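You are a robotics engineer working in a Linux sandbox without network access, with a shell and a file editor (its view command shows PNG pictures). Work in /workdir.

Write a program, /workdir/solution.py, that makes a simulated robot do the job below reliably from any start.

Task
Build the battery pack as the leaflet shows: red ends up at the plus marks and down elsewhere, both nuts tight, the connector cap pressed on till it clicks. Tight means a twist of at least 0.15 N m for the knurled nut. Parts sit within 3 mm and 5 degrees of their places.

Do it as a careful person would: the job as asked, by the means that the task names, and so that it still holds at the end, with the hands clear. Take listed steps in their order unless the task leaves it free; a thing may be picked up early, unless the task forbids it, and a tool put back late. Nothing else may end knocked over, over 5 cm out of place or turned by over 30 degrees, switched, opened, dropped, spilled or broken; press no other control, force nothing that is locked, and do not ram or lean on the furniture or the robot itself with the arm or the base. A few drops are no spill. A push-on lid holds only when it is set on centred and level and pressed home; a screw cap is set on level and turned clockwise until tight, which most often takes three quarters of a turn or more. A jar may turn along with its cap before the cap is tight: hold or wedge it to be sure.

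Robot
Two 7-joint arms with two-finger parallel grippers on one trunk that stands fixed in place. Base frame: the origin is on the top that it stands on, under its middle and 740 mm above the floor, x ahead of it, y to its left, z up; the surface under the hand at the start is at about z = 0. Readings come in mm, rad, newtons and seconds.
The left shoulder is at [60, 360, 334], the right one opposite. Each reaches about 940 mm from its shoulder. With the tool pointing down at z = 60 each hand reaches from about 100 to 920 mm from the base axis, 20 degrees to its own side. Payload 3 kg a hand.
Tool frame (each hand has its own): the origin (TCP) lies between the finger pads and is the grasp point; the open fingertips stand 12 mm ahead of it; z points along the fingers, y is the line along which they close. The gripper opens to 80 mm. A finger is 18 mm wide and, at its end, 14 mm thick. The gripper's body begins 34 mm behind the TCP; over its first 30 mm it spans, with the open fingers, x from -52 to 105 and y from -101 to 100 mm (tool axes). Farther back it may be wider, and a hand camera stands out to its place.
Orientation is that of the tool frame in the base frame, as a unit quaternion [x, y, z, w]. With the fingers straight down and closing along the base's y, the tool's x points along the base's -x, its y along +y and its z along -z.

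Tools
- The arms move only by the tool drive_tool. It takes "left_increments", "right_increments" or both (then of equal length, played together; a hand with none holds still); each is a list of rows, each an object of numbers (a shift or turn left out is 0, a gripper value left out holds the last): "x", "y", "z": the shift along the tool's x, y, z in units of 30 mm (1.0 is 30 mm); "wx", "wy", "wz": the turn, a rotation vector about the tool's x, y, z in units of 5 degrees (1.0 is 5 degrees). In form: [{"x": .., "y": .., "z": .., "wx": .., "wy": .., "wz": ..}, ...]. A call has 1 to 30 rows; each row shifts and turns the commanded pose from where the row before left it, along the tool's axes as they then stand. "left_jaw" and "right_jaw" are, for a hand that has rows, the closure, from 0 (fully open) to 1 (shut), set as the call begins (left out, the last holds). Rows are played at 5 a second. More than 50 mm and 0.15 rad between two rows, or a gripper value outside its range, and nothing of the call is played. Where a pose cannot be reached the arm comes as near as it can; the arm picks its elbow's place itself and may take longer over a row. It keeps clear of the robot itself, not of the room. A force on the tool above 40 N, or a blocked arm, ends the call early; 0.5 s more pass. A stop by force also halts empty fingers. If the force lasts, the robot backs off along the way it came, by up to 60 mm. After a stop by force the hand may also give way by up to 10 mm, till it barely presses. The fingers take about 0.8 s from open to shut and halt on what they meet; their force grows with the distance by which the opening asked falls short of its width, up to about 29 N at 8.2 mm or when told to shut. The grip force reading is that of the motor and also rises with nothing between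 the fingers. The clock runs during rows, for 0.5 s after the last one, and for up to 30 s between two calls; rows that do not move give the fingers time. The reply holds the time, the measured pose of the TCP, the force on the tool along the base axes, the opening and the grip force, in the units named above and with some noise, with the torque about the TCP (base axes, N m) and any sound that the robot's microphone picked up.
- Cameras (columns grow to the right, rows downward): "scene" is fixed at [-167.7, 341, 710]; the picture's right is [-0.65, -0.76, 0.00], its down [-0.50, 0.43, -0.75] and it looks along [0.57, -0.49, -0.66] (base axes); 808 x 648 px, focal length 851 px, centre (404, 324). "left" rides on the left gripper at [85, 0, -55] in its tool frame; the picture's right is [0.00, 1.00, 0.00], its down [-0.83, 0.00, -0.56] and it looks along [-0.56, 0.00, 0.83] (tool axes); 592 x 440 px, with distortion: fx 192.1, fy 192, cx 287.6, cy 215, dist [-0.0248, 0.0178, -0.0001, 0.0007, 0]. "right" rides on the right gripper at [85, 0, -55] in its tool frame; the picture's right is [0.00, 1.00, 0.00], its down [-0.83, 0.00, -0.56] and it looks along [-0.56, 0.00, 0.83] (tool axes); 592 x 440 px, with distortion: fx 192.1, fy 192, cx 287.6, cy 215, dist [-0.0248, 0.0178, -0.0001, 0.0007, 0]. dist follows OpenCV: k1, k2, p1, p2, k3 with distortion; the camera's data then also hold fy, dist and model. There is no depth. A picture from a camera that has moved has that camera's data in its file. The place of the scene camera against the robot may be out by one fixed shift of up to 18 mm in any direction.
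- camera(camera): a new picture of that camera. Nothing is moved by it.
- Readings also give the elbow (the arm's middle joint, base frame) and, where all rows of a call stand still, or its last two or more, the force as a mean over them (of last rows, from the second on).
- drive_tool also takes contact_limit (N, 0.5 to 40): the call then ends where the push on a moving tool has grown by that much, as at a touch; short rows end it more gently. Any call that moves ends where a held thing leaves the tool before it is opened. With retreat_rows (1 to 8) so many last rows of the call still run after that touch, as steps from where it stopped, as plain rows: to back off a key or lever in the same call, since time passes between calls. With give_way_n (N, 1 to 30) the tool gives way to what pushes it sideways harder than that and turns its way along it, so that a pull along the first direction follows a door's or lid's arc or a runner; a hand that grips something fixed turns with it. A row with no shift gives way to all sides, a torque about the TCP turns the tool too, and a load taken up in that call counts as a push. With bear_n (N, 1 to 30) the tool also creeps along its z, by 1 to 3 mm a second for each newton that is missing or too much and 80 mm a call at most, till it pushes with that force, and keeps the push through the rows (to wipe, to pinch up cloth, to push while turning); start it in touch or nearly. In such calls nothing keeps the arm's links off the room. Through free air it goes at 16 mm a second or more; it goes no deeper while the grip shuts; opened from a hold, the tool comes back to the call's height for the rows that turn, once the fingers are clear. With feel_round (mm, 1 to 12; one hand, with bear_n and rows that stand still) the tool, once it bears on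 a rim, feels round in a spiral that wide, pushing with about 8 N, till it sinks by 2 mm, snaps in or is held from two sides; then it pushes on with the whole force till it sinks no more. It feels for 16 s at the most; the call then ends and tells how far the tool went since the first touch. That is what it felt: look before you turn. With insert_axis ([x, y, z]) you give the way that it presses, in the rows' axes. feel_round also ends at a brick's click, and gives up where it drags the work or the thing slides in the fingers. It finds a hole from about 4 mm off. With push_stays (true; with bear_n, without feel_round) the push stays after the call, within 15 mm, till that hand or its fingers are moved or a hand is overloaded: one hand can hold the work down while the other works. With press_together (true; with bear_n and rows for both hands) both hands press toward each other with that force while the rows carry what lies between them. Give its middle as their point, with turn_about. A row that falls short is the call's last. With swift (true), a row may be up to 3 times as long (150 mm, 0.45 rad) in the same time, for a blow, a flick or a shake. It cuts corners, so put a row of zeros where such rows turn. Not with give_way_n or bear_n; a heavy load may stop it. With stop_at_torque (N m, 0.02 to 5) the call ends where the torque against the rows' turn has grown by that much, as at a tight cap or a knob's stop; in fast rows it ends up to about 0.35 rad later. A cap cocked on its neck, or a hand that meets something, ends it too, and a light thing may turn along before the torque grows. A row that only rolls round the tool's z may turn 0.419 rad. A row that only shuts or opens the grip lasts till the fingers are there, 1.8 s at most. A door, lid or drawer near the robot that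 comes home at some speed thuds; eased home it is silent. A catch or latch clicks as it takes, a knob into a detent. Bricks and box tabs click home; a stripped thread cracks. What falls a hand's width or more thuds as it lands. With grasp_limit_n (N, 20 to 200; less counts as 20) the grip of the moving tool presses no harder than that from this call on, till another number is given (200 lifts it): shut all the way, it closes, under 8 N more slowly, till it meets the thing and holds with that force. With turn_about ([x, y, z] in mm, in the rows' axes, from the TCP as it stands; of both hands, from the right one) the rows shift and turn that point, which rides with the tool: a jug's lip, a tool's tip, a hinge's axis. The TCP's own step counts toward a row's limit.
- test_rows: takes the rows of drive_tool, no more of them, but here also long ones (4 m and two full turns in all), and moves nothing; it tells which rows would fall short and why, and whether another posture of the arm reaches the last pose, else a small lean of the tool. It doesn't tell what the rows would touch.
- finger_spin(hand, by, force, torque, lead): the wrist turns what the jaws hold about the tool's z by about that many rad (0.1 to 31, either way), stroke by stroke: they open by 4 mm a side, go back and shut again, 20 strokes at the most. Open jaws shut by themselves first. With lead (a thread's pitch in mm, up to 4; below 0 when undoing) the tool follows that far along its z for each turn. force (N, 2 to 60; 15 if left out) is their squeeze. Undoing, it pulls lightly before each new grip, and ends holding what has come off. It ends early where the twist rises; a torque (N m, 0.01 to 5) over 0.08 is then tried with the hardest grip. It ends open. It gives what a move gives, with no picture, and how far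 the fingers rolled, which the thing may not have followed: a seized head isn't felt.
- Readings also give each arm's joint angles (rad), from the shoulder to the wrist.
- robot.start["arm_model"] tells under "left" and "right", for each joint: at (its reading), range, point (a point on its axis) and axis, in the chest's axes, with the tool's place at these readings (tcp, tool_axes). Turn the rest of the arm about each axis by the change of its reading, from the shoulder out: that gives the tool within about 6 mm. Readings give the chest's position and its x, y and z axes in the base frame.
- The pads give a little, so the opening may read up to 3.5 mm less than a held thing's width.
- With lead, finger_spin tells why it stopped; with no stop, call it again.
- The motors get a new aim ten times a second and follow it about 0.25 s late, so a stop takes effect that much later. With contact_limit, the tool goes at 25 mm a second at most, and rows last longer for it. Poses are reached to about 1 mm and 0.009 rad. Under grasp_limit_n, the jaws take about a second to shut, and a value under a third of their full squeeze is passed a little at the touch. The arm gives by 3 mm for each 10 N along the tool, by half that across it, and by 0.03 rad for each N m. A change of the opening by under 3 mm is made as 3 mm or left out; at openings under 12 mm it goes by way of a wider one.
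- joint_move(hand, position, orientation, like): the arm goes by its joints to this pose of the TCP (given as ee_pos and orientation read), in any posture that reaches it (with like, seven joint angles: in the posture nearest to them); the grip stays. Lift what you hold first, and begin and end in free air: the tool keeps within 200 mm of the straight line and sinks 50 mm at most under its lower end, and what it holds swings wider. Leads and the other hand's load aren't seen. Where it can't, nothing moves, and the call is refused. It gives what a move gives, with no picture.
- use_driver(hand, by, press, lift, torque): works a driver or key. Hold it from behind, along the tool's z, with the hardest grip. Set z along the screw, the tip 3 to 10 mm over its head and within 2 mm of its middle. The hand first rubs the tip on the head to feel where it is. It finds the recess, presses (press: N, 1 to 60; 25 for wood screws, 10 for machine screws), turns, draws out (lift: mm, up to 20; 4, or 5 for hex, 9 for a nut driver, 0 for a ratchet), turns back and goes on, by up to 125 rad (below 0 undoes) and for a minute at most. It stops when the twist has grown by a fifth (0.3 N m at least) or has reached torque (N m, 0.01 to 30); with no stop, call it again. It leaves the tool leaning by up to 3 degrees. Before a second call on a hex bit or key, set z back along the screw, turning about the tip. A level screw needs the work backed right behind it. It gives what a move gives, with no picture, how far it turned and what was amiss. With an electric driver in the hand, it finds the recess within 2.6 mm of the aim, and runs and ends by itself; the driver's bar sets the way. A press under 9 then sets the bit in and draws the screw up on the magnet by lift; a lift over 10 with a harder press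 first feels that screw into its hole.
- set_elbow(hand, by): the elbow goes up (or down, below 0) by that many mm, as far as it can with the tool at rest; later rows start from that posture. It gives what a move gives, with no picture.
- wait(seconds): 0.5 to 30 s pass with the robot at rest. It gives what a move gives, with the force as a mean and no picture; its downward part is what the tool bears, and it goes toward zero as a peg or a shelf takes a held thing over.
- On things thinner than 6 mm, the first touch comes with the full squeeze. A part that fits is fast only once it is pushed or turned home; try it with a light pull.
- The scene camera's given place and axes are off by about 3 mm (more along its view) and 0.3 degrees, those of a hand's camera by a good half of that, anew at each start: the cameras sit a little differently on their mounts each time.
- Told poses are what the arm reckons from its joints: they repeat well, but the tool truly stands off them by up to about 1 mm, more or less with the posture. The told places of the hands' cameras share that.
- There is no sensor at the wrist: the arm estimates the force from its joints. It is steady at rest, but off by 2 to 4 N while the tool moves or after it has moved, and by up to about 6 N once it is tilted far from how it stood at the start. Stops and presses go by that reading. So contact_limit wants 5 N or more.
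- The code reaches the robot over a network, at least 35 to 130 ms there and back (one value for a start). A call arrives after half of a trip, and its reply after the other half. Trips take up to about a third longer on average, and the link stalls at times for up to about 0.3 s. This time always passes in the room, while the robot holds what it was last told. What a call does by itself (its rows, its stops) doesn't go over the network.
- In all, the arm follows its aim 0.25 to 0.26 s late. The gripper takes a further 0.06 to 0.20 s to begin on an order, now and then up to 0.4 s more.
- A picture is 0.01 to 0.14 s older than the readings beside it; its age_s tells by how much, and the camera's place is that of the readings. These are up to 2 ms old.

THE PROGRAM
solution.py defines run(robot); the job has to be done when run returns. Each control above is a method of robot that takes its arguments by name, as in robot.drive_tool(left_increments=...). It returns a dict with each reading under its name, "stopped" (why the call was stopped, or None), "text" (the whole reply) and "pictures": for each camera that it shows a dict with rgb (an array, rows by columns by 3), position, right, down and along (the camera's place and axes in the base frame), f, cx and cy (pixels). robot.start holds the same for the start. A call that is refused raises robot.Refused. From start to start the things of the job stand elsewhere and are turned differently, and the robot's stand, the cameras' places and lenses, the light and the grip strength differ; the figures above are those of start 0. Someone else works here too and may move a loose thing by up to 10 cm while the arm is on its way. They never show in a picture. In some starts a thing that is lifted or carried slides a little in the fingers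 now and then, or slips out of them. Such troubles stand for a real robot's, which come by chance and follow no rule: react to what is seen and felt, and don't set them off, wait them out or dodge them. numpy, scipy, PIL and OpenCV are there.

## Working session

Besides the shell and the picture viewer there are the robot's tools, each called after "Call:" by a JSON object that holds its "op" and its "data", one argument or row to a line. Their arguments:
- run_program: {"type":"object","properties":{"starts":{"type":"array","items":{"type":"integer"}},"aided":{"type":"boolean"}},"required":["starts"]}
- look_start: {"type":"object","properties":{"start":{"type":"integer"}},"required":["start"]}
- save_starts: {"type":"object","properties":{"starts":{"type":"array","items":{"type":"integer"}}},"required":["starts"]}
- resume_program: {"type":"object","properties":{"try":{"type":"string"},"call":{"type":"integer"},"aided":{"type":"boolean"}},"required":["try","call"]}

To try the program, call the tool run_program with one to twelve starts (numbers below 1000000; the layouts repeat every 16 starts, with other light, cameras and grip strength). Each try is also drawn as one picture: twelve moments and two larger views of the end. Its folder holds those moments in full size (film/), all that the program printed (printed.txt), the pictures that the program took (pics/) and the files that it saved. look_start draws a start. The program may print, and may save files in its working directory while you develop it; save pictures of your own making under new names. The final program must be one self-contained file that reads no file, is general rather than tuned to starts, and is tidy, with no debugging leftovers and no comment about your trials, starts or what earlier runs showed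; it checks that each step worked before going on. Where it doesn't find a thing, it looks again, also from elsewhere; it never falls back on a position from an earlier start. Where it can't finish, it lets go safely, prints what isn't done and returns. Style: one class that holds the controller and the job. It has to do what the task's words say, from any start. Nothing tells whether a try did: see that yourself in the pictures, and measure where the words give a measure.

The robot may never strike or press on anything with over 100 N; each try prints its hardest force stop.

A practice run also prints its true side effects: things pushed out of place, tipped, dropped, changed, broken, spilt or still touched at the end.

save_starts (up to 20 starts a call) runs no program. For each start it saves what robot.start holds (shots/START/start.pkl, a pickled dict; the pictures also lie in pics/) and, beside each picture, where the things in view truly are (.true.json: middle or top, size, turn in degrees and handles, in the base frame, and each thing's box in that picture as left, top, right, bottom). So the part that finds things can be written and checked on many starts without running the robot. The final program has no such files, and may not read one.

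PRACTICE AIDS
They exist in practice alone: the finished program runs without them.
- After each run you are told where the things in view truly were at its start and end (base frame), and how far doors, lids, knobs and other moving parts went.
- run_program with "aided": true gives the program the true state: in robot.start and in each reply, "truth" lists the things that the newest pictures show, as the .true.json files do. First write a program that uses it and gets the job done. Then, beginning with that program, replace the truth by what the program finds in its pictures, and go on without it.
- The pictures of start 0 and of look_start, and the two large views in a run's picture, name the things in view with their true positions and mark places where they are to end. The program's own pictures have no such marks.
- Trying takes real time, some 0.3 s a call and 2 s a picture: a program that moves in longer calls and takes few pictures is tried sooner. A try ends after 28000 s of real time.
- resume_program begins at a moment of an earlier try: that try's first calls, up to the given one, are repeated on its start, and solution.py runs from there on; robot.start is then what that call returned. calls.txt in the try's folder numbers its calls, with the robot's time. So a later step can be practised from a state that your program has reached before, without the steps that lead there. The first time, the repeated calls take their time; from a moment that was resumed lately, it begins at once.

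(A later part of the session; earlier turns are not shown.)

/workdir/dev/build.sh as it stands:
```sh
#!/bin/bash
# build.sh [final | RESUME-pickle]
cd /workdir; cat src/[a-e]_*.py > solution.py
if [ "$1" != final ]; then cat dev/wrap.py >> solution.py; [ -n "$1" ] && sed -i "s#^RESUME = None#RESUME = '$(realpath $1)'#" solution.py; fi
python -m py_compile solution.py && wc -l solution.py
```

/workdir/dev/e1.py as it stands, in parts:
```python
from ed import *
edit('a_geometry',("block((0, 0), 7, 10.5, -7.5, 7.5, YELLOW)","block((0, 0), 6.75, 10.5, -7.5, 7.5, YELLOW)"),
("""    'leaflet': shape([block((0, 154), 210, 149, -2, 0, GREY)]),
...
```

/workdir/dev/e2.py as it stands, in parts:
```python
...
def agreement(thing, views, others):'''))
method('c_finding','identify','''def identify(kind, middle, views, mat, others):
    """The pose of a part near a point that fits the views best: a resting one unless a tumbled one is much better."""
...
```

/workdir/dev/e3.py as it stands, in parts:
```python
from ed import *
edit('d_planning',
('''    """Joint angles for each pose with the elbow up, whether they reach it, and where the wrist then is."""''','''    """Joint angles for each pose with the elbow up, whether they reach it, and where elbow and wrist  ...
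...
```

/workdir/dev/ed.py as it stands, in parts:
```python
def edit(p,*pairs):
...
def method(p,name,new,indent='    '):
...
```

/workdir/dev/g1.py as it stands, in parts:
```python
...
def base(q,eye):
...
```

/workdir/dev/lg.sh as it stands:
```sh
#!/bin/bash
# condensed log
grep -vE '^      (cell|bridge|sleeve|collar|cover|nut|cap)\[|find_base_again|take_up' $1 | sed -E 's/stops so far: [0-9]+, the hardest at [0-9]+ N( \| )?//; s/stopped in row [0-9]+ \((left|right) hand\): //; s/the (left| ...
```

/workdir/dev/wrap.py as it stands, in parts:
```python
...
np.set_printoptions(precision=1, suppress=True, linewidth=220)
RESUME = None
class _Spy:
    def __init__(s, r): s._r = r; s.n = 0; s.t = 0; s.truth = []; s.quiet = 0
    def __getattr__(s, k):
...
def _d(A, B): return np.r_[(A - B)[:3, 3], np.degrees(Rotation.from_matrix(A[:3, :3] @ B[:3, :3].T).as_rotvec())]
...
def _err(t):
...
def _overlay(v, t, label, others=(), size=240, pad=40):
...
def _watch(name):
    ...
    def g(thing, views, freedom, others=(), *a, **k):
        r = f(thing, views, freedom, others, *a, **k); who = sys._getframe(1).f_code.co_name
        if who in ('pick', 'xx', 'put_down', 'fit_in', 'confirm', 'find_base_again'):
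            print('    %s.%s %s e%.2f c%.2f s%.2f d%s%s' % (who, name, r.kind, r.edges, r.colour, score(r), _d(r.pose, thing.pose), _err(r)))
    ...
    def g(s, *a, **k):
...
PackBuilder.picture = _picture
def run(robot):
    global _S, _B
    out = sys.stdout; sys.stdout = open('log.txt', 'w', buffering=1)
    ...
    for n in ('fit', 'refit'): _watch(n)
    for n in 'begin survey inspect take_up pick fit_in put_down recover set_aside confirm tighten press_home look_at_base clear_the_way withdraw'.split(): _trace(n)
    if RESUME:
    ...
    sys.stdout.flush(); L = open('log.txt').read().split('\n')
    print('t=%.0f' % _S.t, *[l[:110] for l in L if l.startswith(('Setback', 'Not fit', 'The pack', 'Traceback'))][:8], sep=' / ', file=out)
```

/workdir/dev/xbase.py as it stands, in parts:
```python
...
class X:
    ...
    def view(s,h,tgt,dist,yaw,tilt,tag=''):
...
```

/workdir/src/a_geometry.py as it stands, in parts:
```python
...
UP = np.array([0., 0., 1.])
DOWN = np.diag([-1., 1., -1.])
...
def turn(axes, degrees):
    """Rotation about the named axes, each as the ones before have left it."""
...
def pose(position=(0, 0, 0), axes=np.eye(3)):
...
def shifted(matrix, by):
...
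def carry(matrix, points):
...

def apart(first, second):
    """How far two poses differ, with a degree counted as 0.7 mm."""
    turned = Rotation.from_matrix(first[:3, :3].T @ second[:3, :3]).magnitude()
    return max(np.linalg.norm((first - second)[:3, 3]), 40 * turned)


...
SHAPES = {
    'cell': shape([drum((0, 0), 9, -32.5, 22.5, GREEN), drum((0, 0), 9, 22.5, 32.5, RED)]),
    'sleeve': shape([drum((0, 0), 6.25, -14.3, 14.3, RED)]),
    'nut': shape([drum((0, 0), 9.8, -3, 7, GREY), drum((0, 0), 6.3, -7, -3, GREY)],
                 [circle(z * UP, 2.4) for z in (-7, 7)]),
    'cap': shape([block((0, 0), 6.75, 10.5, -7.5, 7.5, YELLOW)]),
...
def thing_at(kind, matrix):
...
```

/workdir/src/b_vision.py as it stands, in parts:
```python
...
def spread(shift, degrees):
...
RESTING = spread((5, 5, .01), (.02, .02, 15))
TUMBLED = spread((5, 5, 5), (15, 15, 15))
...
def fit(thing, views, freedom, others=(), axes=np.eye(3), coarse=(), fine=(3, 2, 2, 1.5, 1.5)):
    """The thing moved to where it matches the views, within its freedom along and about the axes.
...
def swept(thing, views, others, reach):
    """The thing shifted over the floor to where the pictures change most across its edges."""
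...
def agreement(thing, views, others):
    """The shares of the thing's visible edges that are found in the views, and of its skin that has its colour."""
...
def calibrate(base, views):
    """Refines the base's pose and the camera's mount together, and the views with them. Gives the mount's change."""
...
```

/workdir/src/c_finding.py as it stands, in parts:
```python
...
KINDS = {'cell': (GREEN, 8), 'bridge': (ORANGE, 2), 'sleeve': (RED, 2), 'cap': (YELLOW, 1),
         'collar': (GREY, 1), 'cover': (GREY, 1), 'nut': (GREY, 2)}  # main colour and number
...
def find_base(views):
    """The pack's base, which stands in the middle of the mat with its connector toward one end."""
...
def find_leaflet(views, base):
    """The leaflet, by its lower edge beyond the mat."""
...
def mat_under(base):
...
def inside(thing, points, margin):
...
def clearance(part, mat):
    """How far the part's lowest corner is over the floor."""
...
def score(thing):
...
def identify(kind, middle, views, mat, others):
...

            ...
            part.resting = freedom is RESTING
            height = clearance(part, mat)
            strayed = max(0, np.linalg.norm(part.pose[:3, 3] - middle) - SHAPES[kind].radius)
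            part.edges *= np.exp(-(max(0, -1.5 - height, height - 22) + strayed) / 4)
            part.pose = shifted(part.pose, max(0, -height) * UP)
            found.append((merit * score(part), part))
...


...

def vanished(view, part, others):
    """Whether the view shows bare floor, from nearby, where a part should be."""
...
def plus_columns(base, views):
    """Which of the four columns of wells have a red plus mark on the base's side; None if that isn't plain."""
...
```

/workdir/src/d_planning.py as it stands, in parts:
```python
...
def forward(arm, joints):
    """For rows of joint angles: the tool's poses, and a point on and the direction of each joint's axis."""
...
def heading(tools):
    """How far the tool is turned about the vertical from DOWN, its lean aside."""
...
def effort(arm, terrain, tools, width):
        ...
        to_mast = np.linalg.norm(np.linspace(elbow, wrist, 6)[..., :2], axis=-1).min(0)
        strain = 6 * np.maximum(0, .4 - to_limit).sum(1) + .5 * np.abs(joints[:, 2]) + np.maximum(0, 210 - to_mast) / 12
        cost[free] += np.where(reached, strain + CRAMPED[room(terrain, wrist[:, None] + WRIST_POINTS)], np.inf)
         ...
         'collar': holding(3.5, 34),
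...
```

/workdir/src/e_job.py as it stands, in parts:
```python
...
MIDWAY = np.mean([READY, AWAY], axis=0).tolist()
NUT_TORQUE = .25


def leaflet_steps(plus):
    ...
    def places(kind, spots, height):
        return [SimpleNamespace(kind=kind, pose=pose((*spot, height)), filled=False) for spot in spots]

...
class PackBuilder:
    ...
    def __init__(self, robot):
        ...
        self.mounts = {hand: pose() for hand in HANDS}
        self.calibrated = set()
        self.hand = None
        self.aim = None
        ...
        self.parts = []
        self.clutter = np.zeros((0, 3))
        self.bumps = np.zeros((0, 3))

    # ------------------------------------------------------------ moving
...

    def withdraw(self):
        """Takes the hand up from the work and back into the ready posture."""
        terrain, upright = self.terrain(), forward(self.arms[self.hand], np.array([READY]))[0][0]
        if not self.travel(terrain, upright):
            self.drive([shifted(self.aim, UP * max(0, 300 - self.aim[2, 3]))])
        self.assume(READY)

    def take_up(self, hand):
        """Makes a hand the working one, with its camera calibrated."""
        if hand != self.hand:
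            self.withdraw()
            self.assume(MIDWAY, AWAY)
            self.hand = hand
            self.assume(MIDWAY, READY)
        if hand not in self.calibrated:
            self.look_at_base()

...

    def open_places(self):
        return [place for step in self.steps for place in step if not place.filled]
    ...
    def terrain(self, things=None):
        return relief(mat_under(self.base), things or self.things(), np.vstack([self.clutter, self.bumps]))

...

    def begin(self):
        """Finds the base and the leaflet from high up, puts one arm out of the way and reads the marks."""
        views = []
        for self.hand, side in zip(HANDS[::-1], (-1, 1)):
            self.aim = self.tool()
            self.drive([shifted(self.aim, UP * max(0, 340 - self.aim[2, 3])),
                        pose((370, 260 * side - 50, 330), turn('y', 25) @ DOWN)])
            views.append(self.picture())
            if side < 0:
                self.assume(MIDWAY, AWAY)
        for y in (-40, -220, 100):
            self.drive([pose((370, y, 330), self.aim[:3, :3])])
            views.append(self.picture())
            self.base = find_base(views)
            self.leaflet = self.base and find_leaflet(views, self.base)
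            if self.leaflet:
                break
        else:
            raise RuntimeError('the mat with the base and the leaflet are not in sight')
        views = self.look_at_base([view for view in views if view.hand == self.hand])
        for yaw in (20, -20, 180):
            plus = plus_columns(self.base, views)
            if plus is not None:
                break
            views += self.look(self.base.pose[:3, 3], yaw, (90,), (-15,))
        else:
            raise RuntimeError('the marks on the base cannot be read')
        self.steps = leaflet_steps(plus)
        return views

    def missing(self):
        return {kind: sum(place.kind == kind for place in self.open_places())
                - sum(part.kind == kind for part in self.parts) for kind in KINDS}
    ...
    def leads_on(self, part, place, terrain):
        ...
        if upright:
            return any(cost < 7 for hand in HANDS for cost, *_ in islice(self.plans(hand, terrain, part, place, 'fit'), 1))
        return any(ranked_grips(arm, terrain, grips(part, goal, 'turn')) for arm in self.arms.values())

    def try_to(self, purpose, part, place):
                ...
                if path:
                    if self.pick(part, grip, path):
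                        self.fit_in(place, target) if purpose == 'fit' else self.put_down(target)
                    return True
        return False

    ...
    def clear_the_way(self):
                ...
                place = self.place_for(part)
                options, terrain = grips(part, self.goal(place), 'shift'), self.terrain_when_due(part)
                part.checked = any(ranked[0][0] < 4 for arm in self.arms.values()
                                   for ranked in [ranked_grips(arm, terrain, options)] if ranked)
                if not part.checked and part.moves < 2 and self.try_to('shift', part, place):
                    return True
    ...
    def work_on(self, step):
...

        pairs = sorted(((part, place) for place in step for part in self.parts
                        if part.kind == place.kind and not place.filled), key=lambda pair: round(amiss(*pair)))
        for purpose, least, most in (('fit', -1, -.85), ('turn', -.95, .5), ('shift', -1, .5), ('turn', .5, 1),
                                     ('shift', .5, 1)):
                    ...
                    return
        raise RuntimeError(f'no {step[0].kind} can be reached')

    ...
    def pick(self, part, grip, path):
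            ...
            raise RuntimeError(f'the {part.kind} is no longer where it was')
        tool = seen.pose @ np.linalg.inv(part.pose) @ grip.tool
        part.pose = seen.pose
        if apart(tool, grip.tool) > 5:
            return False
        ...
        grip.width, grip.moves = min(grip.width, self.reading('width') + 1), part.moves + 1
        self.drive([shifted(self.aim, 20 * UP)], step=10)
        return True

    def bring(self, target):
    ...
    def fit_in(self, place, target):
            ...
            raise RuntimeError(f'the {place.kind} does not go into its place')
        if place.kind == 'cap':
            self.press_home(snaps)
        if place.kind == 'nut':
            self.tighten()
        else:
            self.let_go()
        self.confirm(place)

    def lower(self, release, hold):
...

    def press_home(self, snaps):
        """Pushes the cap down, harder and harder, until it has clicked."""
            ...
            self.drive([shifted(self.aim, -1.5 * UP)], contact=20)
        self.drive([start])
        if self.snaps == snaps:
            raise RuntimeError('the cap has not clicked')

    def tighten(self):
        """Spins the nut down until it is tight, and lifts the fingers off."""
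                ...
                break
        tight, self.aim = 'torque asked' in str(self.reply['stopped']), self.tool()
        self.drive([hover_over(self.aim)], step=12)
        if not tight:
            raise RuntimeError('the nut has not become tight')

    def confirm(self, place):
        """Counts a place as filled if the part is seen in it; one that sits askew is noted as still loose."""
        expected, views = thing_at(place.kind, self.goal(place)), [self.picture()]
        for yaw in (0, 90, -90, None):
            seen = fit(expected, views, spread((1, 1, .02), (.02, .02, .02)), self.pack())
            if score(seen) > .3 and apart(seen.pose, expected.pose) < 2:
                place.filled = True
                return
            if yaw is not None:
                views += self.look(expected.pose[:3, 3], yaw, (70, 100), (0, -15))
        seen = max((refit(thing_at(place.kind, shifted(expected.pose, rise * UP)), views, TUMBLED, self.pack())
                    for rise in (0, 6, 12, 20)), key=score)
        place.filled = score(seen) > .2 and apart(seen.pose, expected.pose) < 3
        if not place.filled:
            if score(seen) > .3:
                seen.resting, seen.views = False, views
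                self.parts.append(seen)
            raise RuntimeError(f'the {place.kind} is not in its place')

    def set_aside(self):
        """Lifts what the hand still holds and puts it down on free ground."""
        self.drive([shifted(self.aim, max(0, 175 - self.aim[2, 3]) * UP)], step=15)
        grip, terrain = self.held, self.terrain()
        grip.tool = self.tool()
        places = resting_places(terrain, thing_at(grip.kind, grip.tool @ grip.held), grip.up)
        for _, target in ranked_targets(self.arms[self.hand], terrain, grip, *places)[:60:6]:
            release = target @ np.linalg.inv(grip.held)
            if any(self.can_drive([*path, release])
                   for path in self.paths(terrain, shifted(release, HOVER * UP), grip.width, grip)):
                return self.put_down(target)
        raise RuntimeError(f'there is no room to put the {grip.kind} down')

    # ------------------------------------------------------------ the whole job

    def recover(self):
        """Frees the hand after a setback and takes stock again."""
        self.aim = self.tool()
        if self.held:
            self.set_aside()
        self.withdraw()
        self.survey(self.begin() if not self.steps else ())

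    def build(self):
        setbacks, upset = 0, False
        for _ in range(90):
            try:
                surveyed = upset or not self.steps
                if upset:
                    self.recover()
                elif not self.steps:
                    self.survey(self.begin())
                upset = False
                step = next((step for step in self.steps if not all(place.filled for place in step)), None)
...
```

```bash
cd /workdir/dev; cat > e4.py <<'E'
from ed import *
edit('d_planning',("np.maximum(0, 210 - to_mast) / 12","np.maximum(0, 170 - to_mast) / 15"))
edit('c_finding',("""            height = clearance(part, mat)
            strayed = max(0, np.linalg.norm(part.pose[:3, 3] - middle) - SHAPES[kind].radius)
            part.edges *= np.exp(-(max(0, -1.5 - height, height - 22) + strayed) / 4)
""","""            height, corners = clearance(part, mat), carry(part.pose, SHAPES[kind].corners)
            floating = 0 if any(inside(other, corners, 3).any() for other in others) else height - 22
            strayed = max(0, np.linalg.norm(part.pose[:3, 3] - middle) - SHAPES[kind].radius)
            part.edges *= np.exp(-(max(0, -1.5 - height, floating) + strayed) / 4)
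"""),
("def vanished(view, part, others):",'''def near_place(expected, views, others):
    """The best fit of a part that sits in its place, or higher up and askew."""
    def from_start(start):
        guess = swept(thing_at(expected.kind, start), views, others, 11)
        return fit(guess, views, TUMBLED, others, fine=(5, 4, 3, 2, 2, 1.5))

    travel = HOLDS[expected.kind].travel
    leans = [(0, 0), (15, 0), (-15, 0), (0, 10), (0, -10)]
    fits = [from_start(pose(expected.pose[:3, 3] + rise * UP, expected.pose[:3, :3] @ turn('xy', lean)))
            for rise in np.arange(0, min(travel, 34) + 8, 7) for lean in (leans if rise else leans[:1])]
    return max(fits, key=lambda part: score(part) * (part.pose[2, 3] > expected.pose[2, 3] - 2))


def vanished(view, part, others):'''))
edit('e_job',
("filled=False) for spot in spots]","filled=False, fast=kind not in ('nut', 'cap'))\n                for spot in spots]"),
("        self.calibrated = set()\n","        self.base_seen_by = {}\n"),
("        self.bumps = np.zeros((0, 3))\n",""),
("np.vstack([self.clutter, self.bumps])","self.clutter"),
("""    def open_places(self):""","""    def step_due(self):
        \"\"\"The open places of the first step that has any.\"\"\"
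        return next(filter(None, ([place for place in step if not place.filled] for step in self.steps)), [])

    def open_places(self):"""),
("""        self.drive([shifted(self.aim, 20 * UP)], step=10)
        return True
""","""        self.drive([shifted(self.aim, 20 * UP)], step=10)
        return True
"""),
("""        tool = seen.pose @ np.linalg.inv(part.pose) @ grip.tool
        part.pose = seen.pose
""","""        found = shifted(seen.pose, max(0, -clearance(seen, mat_under(self.base))) * UP)
        tool, part.pose = found @ np.linalg.inv(part.pose) @ grip.tool, found
"""),
("""            return any(cost < 7 for hand in HANDS for cost, *_ in islice(self.plans(hand, terrain, part, place, 'fit'), 1))
        return any(ranked_grips(arm, terrain, grips(part, goal, 'turn')) for arm in self.arms.values())
""","""            return any(next(self.plans(hand, terrain, part, place, 'fit'), (np.inf,))[0] < 7 for hand in HANDS)
        return self.ease_of(grips(part, goal, 'turn'), terrain) < 10

    def ease_of(self, options, terrain):
        \"\"\"The cost of the best of the grips for either arm.\"\"\"
        return min((cost for arm in self.arms.values() for cost, _ in ranked_grips(arm, terrain, options)),
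                   default=np.inf)
"""),
("""                    if self.pick(part, grip, path):
                        self.fit_in(place, target) if purpose == 'fit' else self.put_down(target)
                    return True
""","""                    taken = self.pick(part, grip, path)
                    if taken and purpose == 'fit':
                        self.fit_in(place, target)
                    elif taken:
                        self.put_down(target)
                    return True
"""),
("""                options, terrain = grips(part, self.goal(place), 'shift'), self.terrain_when_due(part)
                part.checked = any(ranked[0][0] < 4 for arm in self.arms.values()
                                   for ranked in [ranked_grips(arm, terrain, options)] if ranked)
""","""                part.checked = (not inside(self.base, part.pose[:3, 3] * [1, 1, 0] + 30 * UP, 10) and self.ease_of(
                    grips(part, self.goal(place), 'shift'), self.terrain_when_due(part)) < 5)
"""),
("""        pairs = sorted(((part, place) for place in step for part in self.parts
                        if part.kind == place.kind and not place.filled), key=lambda pair: round(amiss(*pair)))
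""","""        pairs = sorted(((part, place) for place in step for part in self.parts if part.kind == place.kind),
                       key=lambda pair: round(amiss(*pair)))
"""),
("""        raise RuntimeError(f'no {step[0].kind} can be reached')""","""        self.parts = [part for part in self.parts if part.kind != step[0].kind]
        raise RuntimeError(f'no {step[0].kind} can be reached')"""),
("""        if place.kind == 'cap':
            self.press_home(snaps)
        if place.kind == 'nut':
            self.tighten()
        else:
            self.let_go()
        self.confirm(place)
""","""        if place.kind == 'cap':
            self.press_home(place, snaps)
        if place.kind == 'nut':
            self.tighten(place)
        else:
            self.let_go()
        self.confirm(place)
"""),
("def press_home(self, snaps):","def press_home(self, place, snaps):"),
("""        self.drive([start])
        if self.snaps == snaps:
""","""        place.fast = self.snaps > snaps
        self.drive([start])
        if not place.fast:
"""),
("def tighten(self):","def tighten(self, place):"),
("tight, self.aim = 'torque asked'","place.fast, self.aim = 'torque asked'"),
("        if not tight:","        if not place.fast:"),
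)
method('e_job','withdraw','''    def withdraw(self):
        """Takes the hand up from the work and back into the ready posture."""
        if not self.travel(self.terrain(), forward(self.arms[self.hand], np.array([READY]))[0][0]):
            raised = shifted(self.aim, UP * max(0, 300 - self.aim[2, 3]))
            upright = pose(raised[:3, 3], turn('z', np.degrees(heading(raised))) @ DOWN)
            way = next(filter(self.can_drive, ([raised], [upright], [shifted(upright, (80, 0, 0))])), None)
            if not way:
                self.reply = self.robot.set_elbow(hand=self.hand, by=-120)
            self.drive(way or [raised])
        self.assume(READY)
''')
method('e_job','take_up','''    def take_up(self, hand):
        """Makes a hand the working one. Each arm reckons the base's place a little differently."""
        if hand != self.hand:
            self.withdraw()
            self.assume(MIDWAY, AWAY)
            before, self.hand = self.base_seen_by[self.hand], hand
            self.base.pose = self.base_seen_by.get(hand, before) @ np.linalg.inv(before) @ self.base.pose
            self.assume(MIDWAY, READY)
''')
method('e_job','look_at_base','''    def look_at_base(self, views):
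        """Adds views of the empty base from several sides to the hand's views, and calibrates its camera on them."""
        views = [view for view in views if view.hand == self.hand]
        for yaw in (0, -55, -110, 110, 55):
            views += self.look(self.base.pose[:3, 3], yaw, (100, 130), (0,))
        mount = calibrate(self.base, views)
        if agreement(self.base, views[-3:], ())[0] < .3:
            raise RuntimeError('the base is not where it was taken to be')
        self.mounts[self.hand] = self.mounts[self.hand] @ mount
        self.base_seen_by[self.hand] = self.base.pose
        return views
''')
method('e_job','begin','''    def begin(self):
        """Finds the base and the leaflet from high up, calibrates both cameras and reads the marks on the base."""
        overviews = []
        for self.hand, side in zip(HANDS, (1, -1)):
            self.aim = self.tool()
            self.drive([shifted(self.aim, UP * max(0, 340 - self.aim[2, 3])),
                        pose((370, 260 * side - 50, 330), turn('y', 25) @ DOWN)])
            overviews.append(self.picture())
            if side > 0:
                self.assume(MIDWAY, AWAY)
        for y in (-40, 100, -180):
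            self.drive([pose((370, y, 330), self.aim[:3, :3])])
            overviews.append(self.picture())
            self.base = find_base(overviews)
            self.leaflet = self.base and find_leaflet(overviews, self.base)
            if self.leaflet:
                break
        else:
            raise RuntimeError('the mat with the base and the leaflet are not in sight')
        views = self.look_at_base(overviews)
        self.take_up(HANDS[0])
        views += self.look_at_base(overviews)
        for yaw in (20, -20, 180):
            plus = plus_columns(self.base, views)
            if plus is not None:
                break
            views += self.look(self.base.pose[:3, 3], yaw, (90,), (-15,))
        else:
            raise RuntimeError('the marks on the base cannot be read')
        self.steps = leaflet_steps(plus)
        return [view for view in views if view.hand == self.hand]
''')
method('e_job','confirm','''    def confirm(self, place):
        """Counts a place as filled once the part that has just been fitted is seen in it."""
        expected, views = thing_at(place.kind, self.goal(place)), [self.picture()]
        for yaw in (0, 90, None):
            seen = fit(expected, views, spread((1, 1, .02), (.02, .02, .02)), self.pack())
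            place.filled = score(seen) > .3 and apart(seen.pose, expected.pose) < 2
            if place.filled:
                return
            if yaw is not None:
                views += self.look(expected.pose[:3, 3], yaw, (70, 100), (0, -15))
        raise RuntimeError(f'the {place.kind} is not seen in its place')

    def examine(self, place, views):
        """Finds out whether a lost part has ended up in a place, or loose on top of it."""
        expected = thing_at(place.kind, self.goal(place))
        seen = near_place(expected, views, self.things())
        flipped = fit(thing_at(seen.kind, seen.pose @ pose(axes=turn('x', 180))), views, RESTING, self.things())
        if score(seen) < .35:
            return
        if seen.kind == 'cell' and score(flipped) > score(seen):
            seen = flipped
        if place.fast and apart(seen.pose, expected.pose) < 2.8:
            place.filled = True
        elif seen.kind == 'nut' and np.linalg.norm((seen.pose - expected.pose)[:2, 3]) < 2.5:
            self.tighten_again(place, shifted(expected.pose, (seen.pose - expected.pose)[2, 3] * UP))
        else:
            seen.resting, seen.views = False, views
            self.parts.append(seen)

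    def tighten_again(self, place, at):
        """Goes back to a nut that sits on its rod and tightens it."""
        terrain = self.terrain()
        for _, grip in ranked_grips(self.arms[self.hand], terrain, grips(thing_at('nut', at), at, 'fit'))[:8]:
            if self.travel(terrain, hover_over(grip.tool)):
                self.set_jaws(grip.opening)
                self.settle(hover_over(grip.tool))
                self.drive([shifted(self.aim, -HOVER * UP)], step=5, contact=8)
                self.tighten(place)
                return self.confirm(place)
''')
method('e_job','recover','''    def recover(self):
        """Frees the hand after a setback and takes stock again, of the pack first."""
        self.aim = self.tool()
        if self.held:
            self.set_aside()
        self.withdraw()
        self.set_jaws(80)
        views = []
        if any(self.missing()[place.kind] for place in self.step_due()):
            middle = np.mean([self.goal(place)[:3, 3] for place in self.step_due()], axis=0)
            for yaw in (0, 90, -90, 180):
                views += self.look(middle, yaw, (90, 120), (0,))
            self.find_base_again(views)
            for place in self.step_due():
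                if self.missing()[place.kind]:
                    self.examine(place, views)
        self.survey(views)
''')
method('e_job','build','''    def advance(self, upset):
        """Does the next piece of the job."""
        fresh = not self.steps
        if fresh:
            self.survey(self.begin())
        elif upset:
            self.recover()
        if self.step_due():
            if fresh or upset or self.missing()[self.step_due()[0].kind]:
                self.find_all()
            if not self.clear_the_way():
                self.work_on(self.step_due())

    def finish(self):
        """Lets go of what may still be held, as low as it can, and takes the hand clear."""
        try:
            self.aim = self.tool()
            if self.held:
                self.drive([shifted(self.aim, -self.aim[2, 3] * UP)], step=4, contact=6)
                self.let_go()
            if self.steps:
                self.withdraw()
        except (RuntimeError, self.robot.Refused) as setback:
            print('Setback:', setback)
        left = [place.kind for place in self.open_places()] if self.steps else list(KINDS)
        print('Not fitted: ' + ', '.join(left) if left else 'The pack is built.')

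    def build(self):
        setbacks, upset = 0, False
        for _ in range(MOST_MOVES):
            try:
                self.advance(upset)
                upset = False
            except (RuntimeError, self.robot.Refused) as setback:
                print('Setback:', setback)
                setbacks, upset = setbacks + 1, True
            if setbacks > MOST_SETBACKS or (self.steps and not self.open_places()):
                break
        self.finish()
''')
edit('e_job',("NUT_TORQUE = .25\n","NUT_TORQUE = .25\nMOST_MOVES, MOST_SETBACKS = 100, 16\n"))
edit('a_geometry',('''def apart(first, second):
    """How far two poses differ, with a degree counted as 0.7 mm."""
    turned = Rotation.from_matrix(first[:3, :3].T @ second[:3, :3]).magnitude()
    return max(np.linalg.norm((first - second)[:3, 3]), 40 * turned)
''','''def apart(first, second):
    """How far two poses differ, with a degree counted as 0.6 mm."""
    turned = Rotation.from_matrix(first[:3, :3].T @ second[:3, :3]).magnitude()
    return max(np.linalg.norm((first - second)[:3, 3]), 34 * turned)
'''))
E
python e4.py; cd ..; dev/build.sh final; awk 'length>120{print FILENAME": "FNR}' src/*.py; cat dev/t3.py
```

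```text
1780 solution.py
from lib import *
ims=[];H=[]
for s in map(int,sys.argv[1:]):
    V,T=loadviews('/workdir/runs/009_start%d/xp.pkl'%s);t0=time.time()
    base=find_base(V[:2]);b0=tw(base.pose);calibrate(base,V,{'left':pose(),'right':pose()});lf=find_leaflet(V,base);mat=mat_under(base);t1=time.time()
    parts=[]
    for m in (110,110,300):
        w={k:v[1]-sum(p.kind==k for p in parts) for k,v in KINDS.items()}
        if any(w.values()): parts+=find_parts(V,mat,lf,[base]+parts,w,m);print('pass',m,len(parts))
    t2=time.time()
    cl=find_clutter(V,mat,lf,[base]+parts)
    print('start',s,b0[[0,1,5]],tw(base.pose)[[0,1,5]],'leaf',lf.pose[:2,3],round(score(lf),2),len(parts),np.round([t1-t0,t2-t1,time.time()-t2],1))
    pickle.dump((base,lf,parts,cl),open('world%d.pkl'%s,'wb'));out=[]
    for p in parts:
        c=[t for t in T if t['name'].endswith(p.kind)];t=min(c,key=lambda t:np.linalg.norm(t['centre']-p.pose[:3,3])) if c else None
        tilt=np.degrees(np.arccos(np.clip(p.pose[2,2],-1,1)));e=np.linalg.norm(t['centre']-p.pose[:3,3]) if t else -1
        bad=not t or e>1.5 or abs(tilt-t['tilt'])>3
        out.append(('%s %.2f/%.2f e%.1f'%(p.kind,p.edges,p.colour,e))+(' !%s t%d/%s'%(p.pose[:3,3].round(),tilt,t and t['tilt']) if bad else '') if bad or score(p)<.42 else '')
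    print('   ',' | '.join(o for o in out if o))
    h=np.zeros(ground(2).shape[:2]);np.maximum.at(h,tuple(((cl[:,:2]-AREA[0])/2).astype(int).T),cl[:,2]);h=cv2.dilate(h,np.ones((2,2)));im=cv2.applyColorMap((h*2.4).astype(np.uint8),cv2.COLORMAP_JET);im[h==0]=255
    for p in parts+[base,lf,mat]: cv2.polylines(im,[cv2.convexHull(((carry(p.pose,SHAPES[p.kind].corners)[:,:2]-AREA[0])/2)[:,::-1].astype(np.int32))],True,(0,0,0))
    H.append(im)
mont(H,3,'/workdir/v/a.png')
```

```bash
cd /workdir; python - <<'E'
s=open('dev/wrap.py').read()
s=s.replace("set_aside confirm tighten press_home look_at_base clear_the_way withdraw'","set_aside confirm examine tighten press_home look_at_base clear_the_way withdraw'")
s=s.replace("RESUME = None\n","RESUME = None\nDROPS = 0\n")
s=s.replace("def run(robot):\n","""_np = near_place
def near_place(e, views, others):
    r = _np(e, views, others); print('    near_place %s s%.2f e%.2f d%s%s' % (r.kind, score(r), r.edges, _d(r.pose, e.pose), _err(r))); _overlay(views[0], r, '%d near%d %.2f' % (_S.n, e.pose[0, 3] + e.pose[1, 3], score(r)), others); return r
near_place.__globals__['near_place'] = near_place
_bring = PackBuilder.bring; _count = {}; _rng = None
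def _dropping(s, target):
    global _rng
    v = _bring(s, target); k = s.held.kind
    if DROPS and sys._getframe(1).f_code.co_name == 'fit_in':
        _rng = _rng or np.random.default_rng(int(abs(s.base.pose[0, 3]) * 1000)); _count[k] = _count.get(k, 0) + 1
        if _count[k] in ((3, 8) if k == 'cell' else (1,)):
            by = _rng.normal(size=3) * [1, 1, 0] * _rng.choice([0, 4, 15]); print('DROP', k, by)
            s.drive([shifted(s.aim, by)]); g, s.held = s.held, None; s.set_jaws(min(80, g.width + 12)); s.held = g; s.set_jaws(0)
    return v
PackBuilder.bring = _dropping
def run(robot):
""")
s=s.replace("""        if who in ('pick', 'xx', 'put_down', 'fit_in', 'confirm', 'find_base_again'):""","""        if who in ('pick', 'put_down', 'fit_in', 'confirm', 'find_base_again'):""")
s=s.replace("""for l in L if l.startswith(('Setback', 'Not fit', 'The pack', 'Traceback'))][:8]""","""for l in [l[9:70] for l in L if l.startswith('Setback')][:7] + [l for l in L if l.startswith(('Not fit', 'The pack', 'Traceback'))]]""")
open('dev/wrap.py','w').write(s)
E
sed -i "s/calibrate(base,V,{'left':pose(),'right':pose()})/[calibrate(base,[v for v in V if v.hand==h]) for h in HANDS]/" dev/t3.py; cd dev; OMP_NUM_THREADS=1 python t3.py 0 8 2>&1 | cut -c1-400; cd ..; dev/build.sh; tail -5 dev/wrap.py
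```

```text
pass 110 17
start 0 [340. -68. -90.] [340.69 -70.62 -89.89] leaf [ 494.86 -106.63] 0.49 17 [ 1.9 42.7  3.1]
    cell 0.59/0.56 e0.8 | cell 0.60/0.54 e0.8 | cap 0.58/0.85 e0.9 ![ 176. -173.    8.] t0/180
pass 110 17
start 8 [338.  -70.  -90.5] [340.37 -69.4  -89.93] leaf [509.25 -71.  ] 0.46 17 [ 1.9 44.   3.7]
    cell 0.48/0.85 e69.1 ![524. -31.  48.] t108/50 | cell 0.58/0.57 e0.6 | cap 0.69/0.75 e-1.0 ![ 190. -116.   11.] t90/None | cover 0.46/0.79 e1.8 ![ 345. -274.   25.] t0/0
1888 solution.py
    else: _B = PackBuilder(_S)
    try: _B.build()
    except Exception: traceback.print_exc(file=sys.stdout)
    sys.stdout.flush(); L = open('log.txt').read().split('\n')
    print('t=%.0f' % _S.t, *[l[:110] for l in [l[9:70] for l in L if l.startswith('Setback')][:7] + [l for l in L if l.startswith(('Not fit', 'The pack', 'Traceback'))]], sep=' / ', file=out)
```

```bash
cd /workdir/dev; python - <<'E'
from ed import *
edit('c_finding',("""            floating = 0 if any(inside(other, corners, 3).any() for other in others) else height - 22
""","""            borne = any(inside(other, corners, 3).any() for other in others if other.kind != 'leaflet')
"""),("max(0, -1.5 - height, floating)","max(0, -1.5 - height, 0 if borne else height - 22)"))
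E
OMP_NUM_THREADS=1 python t3.py 8 2>&1 | cut -c1-400; cd ..; dev/build.sh
```

```text
pass 110 17
start 8 [338.  -70.  -90.5] [340.37 -69.4  -89.93] leaf [509.25 -71.  ] 0.46 17 [ 2.  44.5  3. ]
    cell 0.58/0.57 e0.6 | cell 0.61/0.49 e0.6 | cap 0.69/0.75 e-1.0 ![ 190. -116.   11.] t90/None | cover 0.46/0.79 e1.8 ![ 345. -274.   25.] t0/0
1888 solution.py
```

Call:
{"op": "run_program", "data": {
  "starts": [13,6,10,12],
  "aided": true
}}

```text
start 13: the program ran to its end; ended at 1491 s after 871 calls; force stops 0; side effects: none; picture: runs/024_start13/film.png
truly, at the start (base frame, mm): lithium cell middle [362.0, 178.0, 47.0], turned -90.0 degrees; lithium cell middle [169.0, 159.0, 9.0], turned -91.0 degrees; lithium cell middle [482.0, -58.0, 33.0], turned 31.0 degrees; lithium cell middle [424.0, 132.0, 47.0], turned 120.0 degrees; lithium cell middle [362.0, 86.0, 47.0], turned -170.0 degrees; lithium cell middle [424.0, 86.0, 47.0], turned -100.0 degrees; lithium cell middle [403.0, -159.0, 47.0], turned -63.0 degrees; lithium cell middle [317.0, 149.0, 47.0], turned 88.0 degrees; rod sleeve middle [216.0, -32.0, 29.0], turned -59.0 degrees; contact bridge middle [268.0, -176.0, 22.0], turned 146.0 degrees; rod sleeve middle [277.0, -119.0, 29.0], turned 4.0 degrees; contact bridge middle [201.0, -334.0, 18.0], turned -13.0 degrees; cell collar middle [430.0, -268.0, 24.0], turned -90.0 degrees; pack cover middle [344.0, -272.0, 25.0], turned -90.0 degrees; knurled nut middle [191.0, 30.0, 7.0], turned -66.0 degrees; knurled nut middle [267.0, -37.0, 21.0], turned 35.0 degrees
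truly, at the end (base frame, mm): lithium cell middle [329.0, -104.0, 52.0], turned -90.0 degrees; lithium cell middle [351.0, -81.0, 52.0], turned -98.0 degrees; lithium cell middle [329.0, -35.0, 52.0], turned 90.0 degrees; lithium cell middle [329.0, -58.0, 52.0], turned -161.0 degrees; lithium cell middle [328.0, -81.0, 52.0], turned 27.0 degrees; contact bridge middle [340.0, -47.0, 92.0], turned 180.0 degrees; contact bridge middle [196.0, -334.0, 16.0], turned -5.0 degrees; cell collar middle [340.0, -70.0, 80.0], turned -90.0 degrees; pack cover middle [340.0, -70.0, 93.0], turned -90.0 degrees; knurled nut middle [340.0, -10.0, 103.0], turned -70.0 degrees; knurled nut middle [339.0, -130.0, 103.0], turned -121.0 degrees; connector cap middle [339.0, -158.0, 39.0], turned 90.0 degrees; orange crew t-shirt middle [98.0, -650.0, 30.0], its own corners (two of the hem, then the upper outer ends) [[21.0, -629.0, 2.0], [87.0, -679.0, 5.0], [86.0, -736.0, 1.0], [43.0, -561.0, 1.0]], the middle of its top edge [197.0, -675.0, 9.0], 18% lying open; battery kit leaflet middle [615.0, -70.0, 133.0], turned -90.0 degrees; cell holder middle [340.0, -84.0, 60.0], turned -90.0 degrees; folded orange t-shirt middle [90.0, -1073.0, 31.0], turned -89.0 degrees
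t=1491 / no bridge can be reached / the fingers have missed the bridge / no bridge can be reached / the fingers have missed the bridge / The pack is built.

start 6: the program ran to its end; ended at 1297 s after 810 calls; force stops 0; side effects: none; picture: runs/024_start6/film.png
truly, at the start (base frame, mm): lithium cell middle [362.0, 178.0, 47.0], turned -90.0 degrees; lithium cell middle [177.0, 67.0, 9.0], turned -76.0 degrees; lithium cell middle [438.0, -65.0, 47.0], turned -50.0 degrees; lithium cell middle [424.0, 132.0, 47.0], turned 120.0 degrees; lithium cell middle [362.0, 86.0, 47.0], turned -170.0 degrees; lithium cell middle [424.0, 86.0, 47.0], turned -100.0 degrees; lithium cell middle [503.0, 55.0, 9.0], turned -90.0 degrees; lithium cell middle [464.0, 148.0, 47.0], turned -35.0 degrees; rod sleeve middle [405.0, 229.0, 15.0], turned -35.0 degrees; contact bridge middle [189.0, -260.0, 15.0], turned 96.0 degrees; rod sleeve middle [275.0, 199.0, 29.0], turned -173.0 degrees; contact bridge middle [220.0, -88.0, 22.0], turned 99.0 degrees; cell collar middle [444.0, -203.0, 24.0], turned -85.0 degrees; pack cover middle [344.0, -272.0, 25.0], turned -90.0 degrees; knurled nut middle [265.0, 43.0, 21.0], turned -73.0 degrees; knurled nut middle [197.0, 14.0, 7.0], turned -12.0 degrees
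truly, at the end (base frame, mm): lithium cell middle [328.0, -58.0, 52.0], turned 70.0 degrees; lithium cell middle [329.0, -104.0, 52.0], turned -68.0 degrees; lithium cell middle [329.0, -81.0, 52.0], turned 158.0 degrees; lithium cell middle [328.0, -35.0, 52.0], turned -50.0 degrees; contact bridge middle [340.0, -93.0, 92.0], turned 0.0 degrees; contact bridge middle [340.0, -47.0, 92.0], turned 90.0 degrees; cell collar middle [340.0, -70.0, 80.0], turned -90.0 degrees; pack cover middle [340.0, -70.0, 93.0], turned -91.0 degrees; knurled nut middle [340.0, -10.0, 103.0], turned -154.0 degrees; knurled nut middle [340.0, -130.0, 103.0], turned -135.0 degrees; connector cap middle [340.0, -158.0, 39.0], turned -90.0 degrees; orange crew t-shirt middle [99.0, -650.0, 30.0], its own corners (two of the hem, then the upper outer ends) [[21.0, -629.0, 2.0], [87.0, -679.0, 5.0], [86.0, -736.0, 1.0], [43.0, -561.0, 1.0]], the middle of its top edge [197.0, -675.0, 9.0], 18% lying open; cell holder middle [340.0, -84.0, 60.0], turned -90.0 degrees; folded orange t-shirt middle [90.0, -1073.0, 31.0], turned -89.0 degrees; battery kit board middle [340.0, -70.0, 13.0], turned -90.0 degrees; folded orange t-shirt middle [99.0, -1068.0, 10.0], turned -91.0 degrees
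t=1297 / The pack is built.

start 10: the program ran to its end; ended at 1430 s after 828 calls; force stops 1, the hardest at 40 N; side effects: none; picture: runs/024_start10/film.png
truly, at the start (base frame, mm): lithium cell middle [362.0, 178.0, 47.0], turned -90.0 degrees; lithium cell middle [227.0, 238.0, 33.0], turned 161.0 degrees; lithium cell middle [482.0, 70.0, 33.0], turned 34.0 degrees; lithium cell middle [424.0, 132.0, 47.0], turned 120.0 degrees; lithium cell middle [362.0, 86.0, 47.0], turned -170.0 degrees; lithium cell middle [424.0, 86.0, 47.0], turned -100.0 degrees; lithium cell middle [440.0, -7.0, 47.0], turned 51.0 degrees; lithium cell middle [401.0, -230.0, 47.0], turned -118.0 degrees; rod sleeve middle [275.0, 199.0, 29.0], turned 170.0 degrees; contact bridge middle [265.0, -308.0, 22.0], turned 73.0 degrees; rod sleeve middle [192.0, -6.0, 6.0], turned 89.0 degrees; contact bridge middle [270.0, -158.0, 22.0], turned 15.0 degrees; cell collar middle [423.0, -112.0, 24.0], turned -92.0 degrees; pack cover middle [344.0, -272.0, 25.0], turned -90.0 degrees; knurled nut middle [268.0, 153.0, 21.0], turned -144.0 degrees; knurled nut middle [264.0, -15.0, 21.0], turned 77.0 degrees
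truly, at the end (base frame, mm): lithium cell middle [329.0, -105.0, 52.0], turned -134.0 degrees; lithium cell middle [329.0, -82.0, 52.0], turned -101.0 degrees; lithium cell middle [329.0, -59.0, 52.0], turned 43.0 degrees; lithium cell middle [329.0, -36.0, 52.0], turned -179.0 degrees; contact bridge middle [341.0, -47.0, 92.0], turned 90.0 degrees; contact bridge middle [341.0, -93.0, 92.0], turned 0.0 degrees; cell collar middle [340.0, -71.0, 80.0], turned -91.0 degrees; pack cover middle [340.0, -70.0, 93.0], turned -91.0 degrees; knurled nut middle [341.0, -10.0, 103.0], turned -163.0 degrees; knurled nut middle [340.0, -130.0, 103.0], turned 32.0 degrees; connector cap middle [340.0, -158.0, 39.0], turned -91.0 degrees; orange crew t-shirt middle [98.0, -650.0, 30.0], its own corners (two of the hem, then the upper outer ends) [[21.0, -629.0, 2.0], [87.0, -679.0, 5.0], [86.0, -736.0, 1.0], [43.0, -561.0, 1.0]], the middle of its top edge [197.0, -675.0, 9.0], 18% lying open; battery kit leaflet middle [615.0, -70.0, 133.0], turned -90.0 degrees; cell holder middle [340.0, -85.0, 60.0], turned -90.0 degrees; folded orange t-shirt middle [90.0, -1073.0, 31.0], turned -89.0 degrees; battery kit board middle [340.0, -70.0, 13.0], turned -90.0 degrees
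t=1430 / the sleeve has slipped out of the fingers / the collar has slipped out of the fingers / the left arm fell short: stopped in row 4 (left hand): the fo / The pack is built.

start 12: the program ran to its end; ended at 1095 s after 587 calls; force stops 0; side effects: none; picture: runs/024_start12/film.png
truly, at the start (base frame, mm): lithium cell middle [362.0, 228.0, 47.0], turned -90.0 degrees; lithium cell middle [227.0, 140.0, 47.0], turned -178.0 degrees; lithium cell middle [528.0, 215.0, 33.0], turned 76.0 degrees; lithium cell middle [424.0, 182.0, 47.0], turned 120.0 degrees; lithium cell middle [362.0, 136.0, 47.0], turned -170.0 degrees; lithium cell middle [424.0, 136.0, 47.0], turned -100.0 degrees; lithium cell middle [402.0, 12.0, 47.0], turned -109.0 degrees; lithium cell middle [324.0, 201.0, 47.0], turned -102.0 degrees; rod sleeve middle [294.0, 126.0, 29.0], turned -85.0 degrees; contact bridge middle [262.0, -170.0, 22.0], turned -90.0 degrees; rod sleeve middle [191.0, 237.0, 15.0], turned 162.0 degrees; contact bridge middle [198.0, -196.0, 17.0], turned -155.0 degrees; cell collar middle [431.0, -175.0, 24.0], turned -96.0 degrees; pack cover middle [344.0, -222.0, 25.0], turned -90.0 degrees; knurled nut middle [201.0, 95.0, 10.0], turned -91.0 degrees; knurled nut middle [284.0, 68.0, 21.0], turned 125.0 degrees
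truly, at the end (base frame, mm): lithium cell middle [328.0, -54.0, 52.0], turned -104.0 degrees; lithium cell middle [328.0, -31.0, 52.0], turned 152.0 degrees; lithium cell middle [328.0, -8.0, 52.0], turned -141.0 degrees; lithium cell middle [329.0, 15.0, 52.0], turned -103.0 degrees; contact bridge middle [340.0, 3.0, 92.0], turned -91.0 degrees; contact bridge middle [340.0, -43.0, 92.0], turned 179.0 degrees; cell collar middle [340.0, -20.0, 80.0], turned -91.0 degrees; pack cover middle [340.0, -20.0, 93.0], turned -91.0 degrees; knurled nut middle [339.0, -80.0, 103.0], turned -143.0 degrees; knurled nut middle [340.0, 40.0, 103.0], turned 97.0 degrees; connector cap middle [339.0, -108.0, 39.0], turned -90.0 degrees; battery kit leaflet middle [601.0, -32.0, 133.0], turned -92.0 degrees; folded orange t-shirt middle [90.0, -1023.0, 31.0], turned -89.0 degrees; cell holder middle [340.0, -34.0, 60.0], turned -90.0 degrees; folded orange t-shirt middle [99.0, -1018.0, 10.0], turned -91.0 degrees; battery kit board middle [340.0, -20.0, 13.0], turned -90.0 degrees
t=1095 / The pack is built.
```

```bash
cd /workdir; dev/lg.sh runs/024_start13/log.txt | grep -E 'bridge|Setb|survey|base \[|recover' | cut -c1-170; grep -E '^      bridge' runs/024_start13/log.txt; echo; dev/lg.sh runs/024_start10/log.txt | sed -n '/collar has slipped/,/pick bridge/p' | cut -c1-170 | head -50
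```

```text
[50 72s left] survey 
[87 141s left] inspect bridge[200.9 -333.7 17.3] up[0.4 0.1 0.9]
 base [340.3 -69.8 40.3 0. 0. -90.1] missing {} clutter 37470
[453 612s left] pick bridge[268.1 -175.7 21.5] up[0. 0 1.] grip([268.1 -175.7 33.3] -124/15 w13 o25 c0.3) 
 pick.refit bridge e0.67 c0.92 s0.63 d[0.1 0.1 0. 0 0. -0.1] true-est [-0.3 -0.4 0.5]
[466 628s left] fit_in bridge[-23. 0. 51.5] [340.3 -46.8 91.8]
 held bridge s0.46 d[0.2 -0.5 0.4 0. 0 0 ] true-est [-0.1 0.2 -0.6]
[478 641s left] confirm bridge[-23. 0. 51.5]
 confirm.fit bridge e0.44 c0.80 s0.38 d[-0.1 0. 0. 0. 0 0 ] true-est [-0.2 -1.2 0.2]
Setback: no bridge can be reached
[553 743s left] recover
[570 775s left] examine bridge[23. 0. 51.5] 
 near_place bridge s0.36 e0.44 d[0.2 0 3.7 1. -3.7 -0.3] true-est [-0.9 44.7 -3.4]
[570 775s left] survey 
 base [340.7 -69.7 40.3 0. 0. -89.6] missing {} clutter 49123
[597 800s left] pick bridge[340.9 -92.7 95.4] up[0 0.1 1. ] grip([340.1 -92.9 106.9] -179/3 w13 o25 c0.1) 
 pick.refit bridge e0.47 c0.71 s0.37 d[0. -0.2 0.1 0.3 0.3 -0.1] true-est [-0.9 44.9 -3.5]
Setback: the fingers have missed the bridge
[611 830s left] recover
[628 857s left] examine bridge[23. 0. 51.5] 
 near_place bridge s0.32 e0.36 d[-1.2 8.6 -1.3 -2.5 1.4 0.3] true-est [0.5 36. 1.6]
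[628 857s left] survey 
[653 881s left] inspect bridge[199.5 -333.6 16.5] up[0.1 -0.4 0.9]
 base [340.5 -69.6 40.3 0. 0.1 -89.7] missing {} clutter 47950
Setback: no bridge can be reached
[660 909s left] recover
[677 939s left] examine bridge[23. 0. 51.5] 
 near_place bridge s0.38 e0.47 d[0.3 -0.3 3.9 2.8 -2.4 0 ] true-est [-1.1 44.7 -3.7]
[677 939s left] survey 
 base [340.6 -69.5 40.3 0. 0. -89.6] missing {} clutter 47573
[704 963s left] pick bridge[341.1 -92.7 95.7] up[0 0. 1.] grip([340.6 -93.2 107.1] -89/2 w13 o25 c0.2) 
 pick.refit bridge e0.47 c0.68 s0.36 d[1.2 -0.2 0. 1.6 3.5 -0.1] true-est [-2.3 44.8 -3.7]
Setback: the fingers have missed the bridge
[714 988s left] recover
[731 1013s left] examine bridge[23. 0. 51.5] 
 near_place bridge s0.37 e0.51 d[-0.1 0.1 1.5 -1.4 0.6 0 ] true-est [-0.6 44.4 -1.2]
[731 1013s left] survey 
 base [340.5 -70. 40.3 0. 0. -89.6] missing {} clutter 47378
      bridge[ 200.9 -333.8   17.5] up[0.4 0.1 0.9] TUMBLED s0.57
      bridge[ 268.1 -175.7   21.5] up[ 0. -0.  1.] rest s0.59
      bridge[ 200.9 -333.8   17.5] up[0.4 0.1 0.9] TUMBLED s0.57
      bridge[340.9 -92.7  95.4] up[-0.   0.1  1. ] TUMBLED s0.36
      bridge[ 199.2 -333.5   17.1] up[ 0.1 -0.4  0.9] TUMBLED s0.55
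      bridge[ 199.2 -333.5   17.1] up[ 0.1 -0.4  0.9] TUMBLED s0.55
      bridge[341.1 -92.7  95.7] up[-0.  0.  1.] TUMBLED s0.38

Setback: the collar has slipped out of the fingers
[471 659s left] recover
[471 659s left] withdraw
[488 689s left] examine collar[0. 0. 39.5] 
 near_place collar s0.15 e0.25 d[11.1 -1.3 7.6 -0.2 -0.6 0. ] true-est [70.5 -53.2 -63.6]
[488 689s left] survey 
 base [339.4 -69.5 40.5 0 0.1 -89.9] missing {} clutter 37952
[515 721s left] pick collar[420.5 -124.2 24. ] up[0 0 1.] grip([420.3 -142.2 27.5] -90/0 w52 o64 c1.2) 
 drive_ [419. -142. 70.2] F [2.1, -1.6, 0.3] w 64.0 the force on the tool passed its limit at 40 N (the readings are from after the stop)
Setback: the left arm fell short: the force on the tool passed its limit at 40 N (the readings are from after the stop); the commanded pose is now the measured one
[519 745s left] recover
[519 745s left] withdraw
[523 750s left] survey 
 base [339.5 -69.7 40.5 0 0.1 -90. ] missing {} clutter 6267
[550 768s left] pick collar[420.5 -124.2 24. ] up[0 0 1.] grip([420.1 -153.7 29.2] -90/14 w52 o64 c2.3) 
 pick.refit collar e0.60 c0.95 s0.58 d[-0.1 -0.5 0. 0. 0. 0 ] true-est [0.6 0.7 0 ]
[564 795s left] put_down [420. -220. 24.]
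 held collar s0.52 d[-0.1 0 0. 0. 0.3 0.2] true-est [-0.3 1. -0.3]
 drive_ [420.4 -249.9 30. ] F [0.7, -0.1, 1.3] w 51.5 touch
 put_down.refit collar e0.58 c0.93 s0.55 d[0.3 -0.3 0. 0 0. -0.1] true-est [-0.3 0.3 0 ]
[575 804s left] pick collar[420.3 -220.3 24. ] up[0 0. 1.] grip([420.3 -220.3 27.5] -90/0 w52 o64 c0.0) 
 pick.refit collar e0.56 c0.96 s0.54 d[0. 0.2 0. 0 0. 0 ] true-est [-0.3 0.1 0 ]
[589 821s left] fit_in collar[0. 0. 39.5] [339.6 -69.7 80. ]
 held collar s0.39 d[0.1 0. 0 -0.1 0.5 -0.2] true-est [-0.2 0.3 0.1]
 fit_in.fit base e0.27 c0.67 s0.21 d[0 0.3 0. 0. 0 0.1]
 drive_ [339.5 -69.9 83.7] F [0.0, -0.3, 2.0] w 51.5 touch
[597 832s left] confirm collar[0. 0. 39.5]
 confirm.fit collar e0.45 c0.94 s0.43 d[0.1 -0.3 0. 0. 0 0. ] true-est [0.4 0. 0 ]
[600 832s left] pick bridge[265. -308.1 21.5] up[0. 0. 1.] grip([265. -308.1 33. ] 163/0 w13 o25 c0.0) 
```

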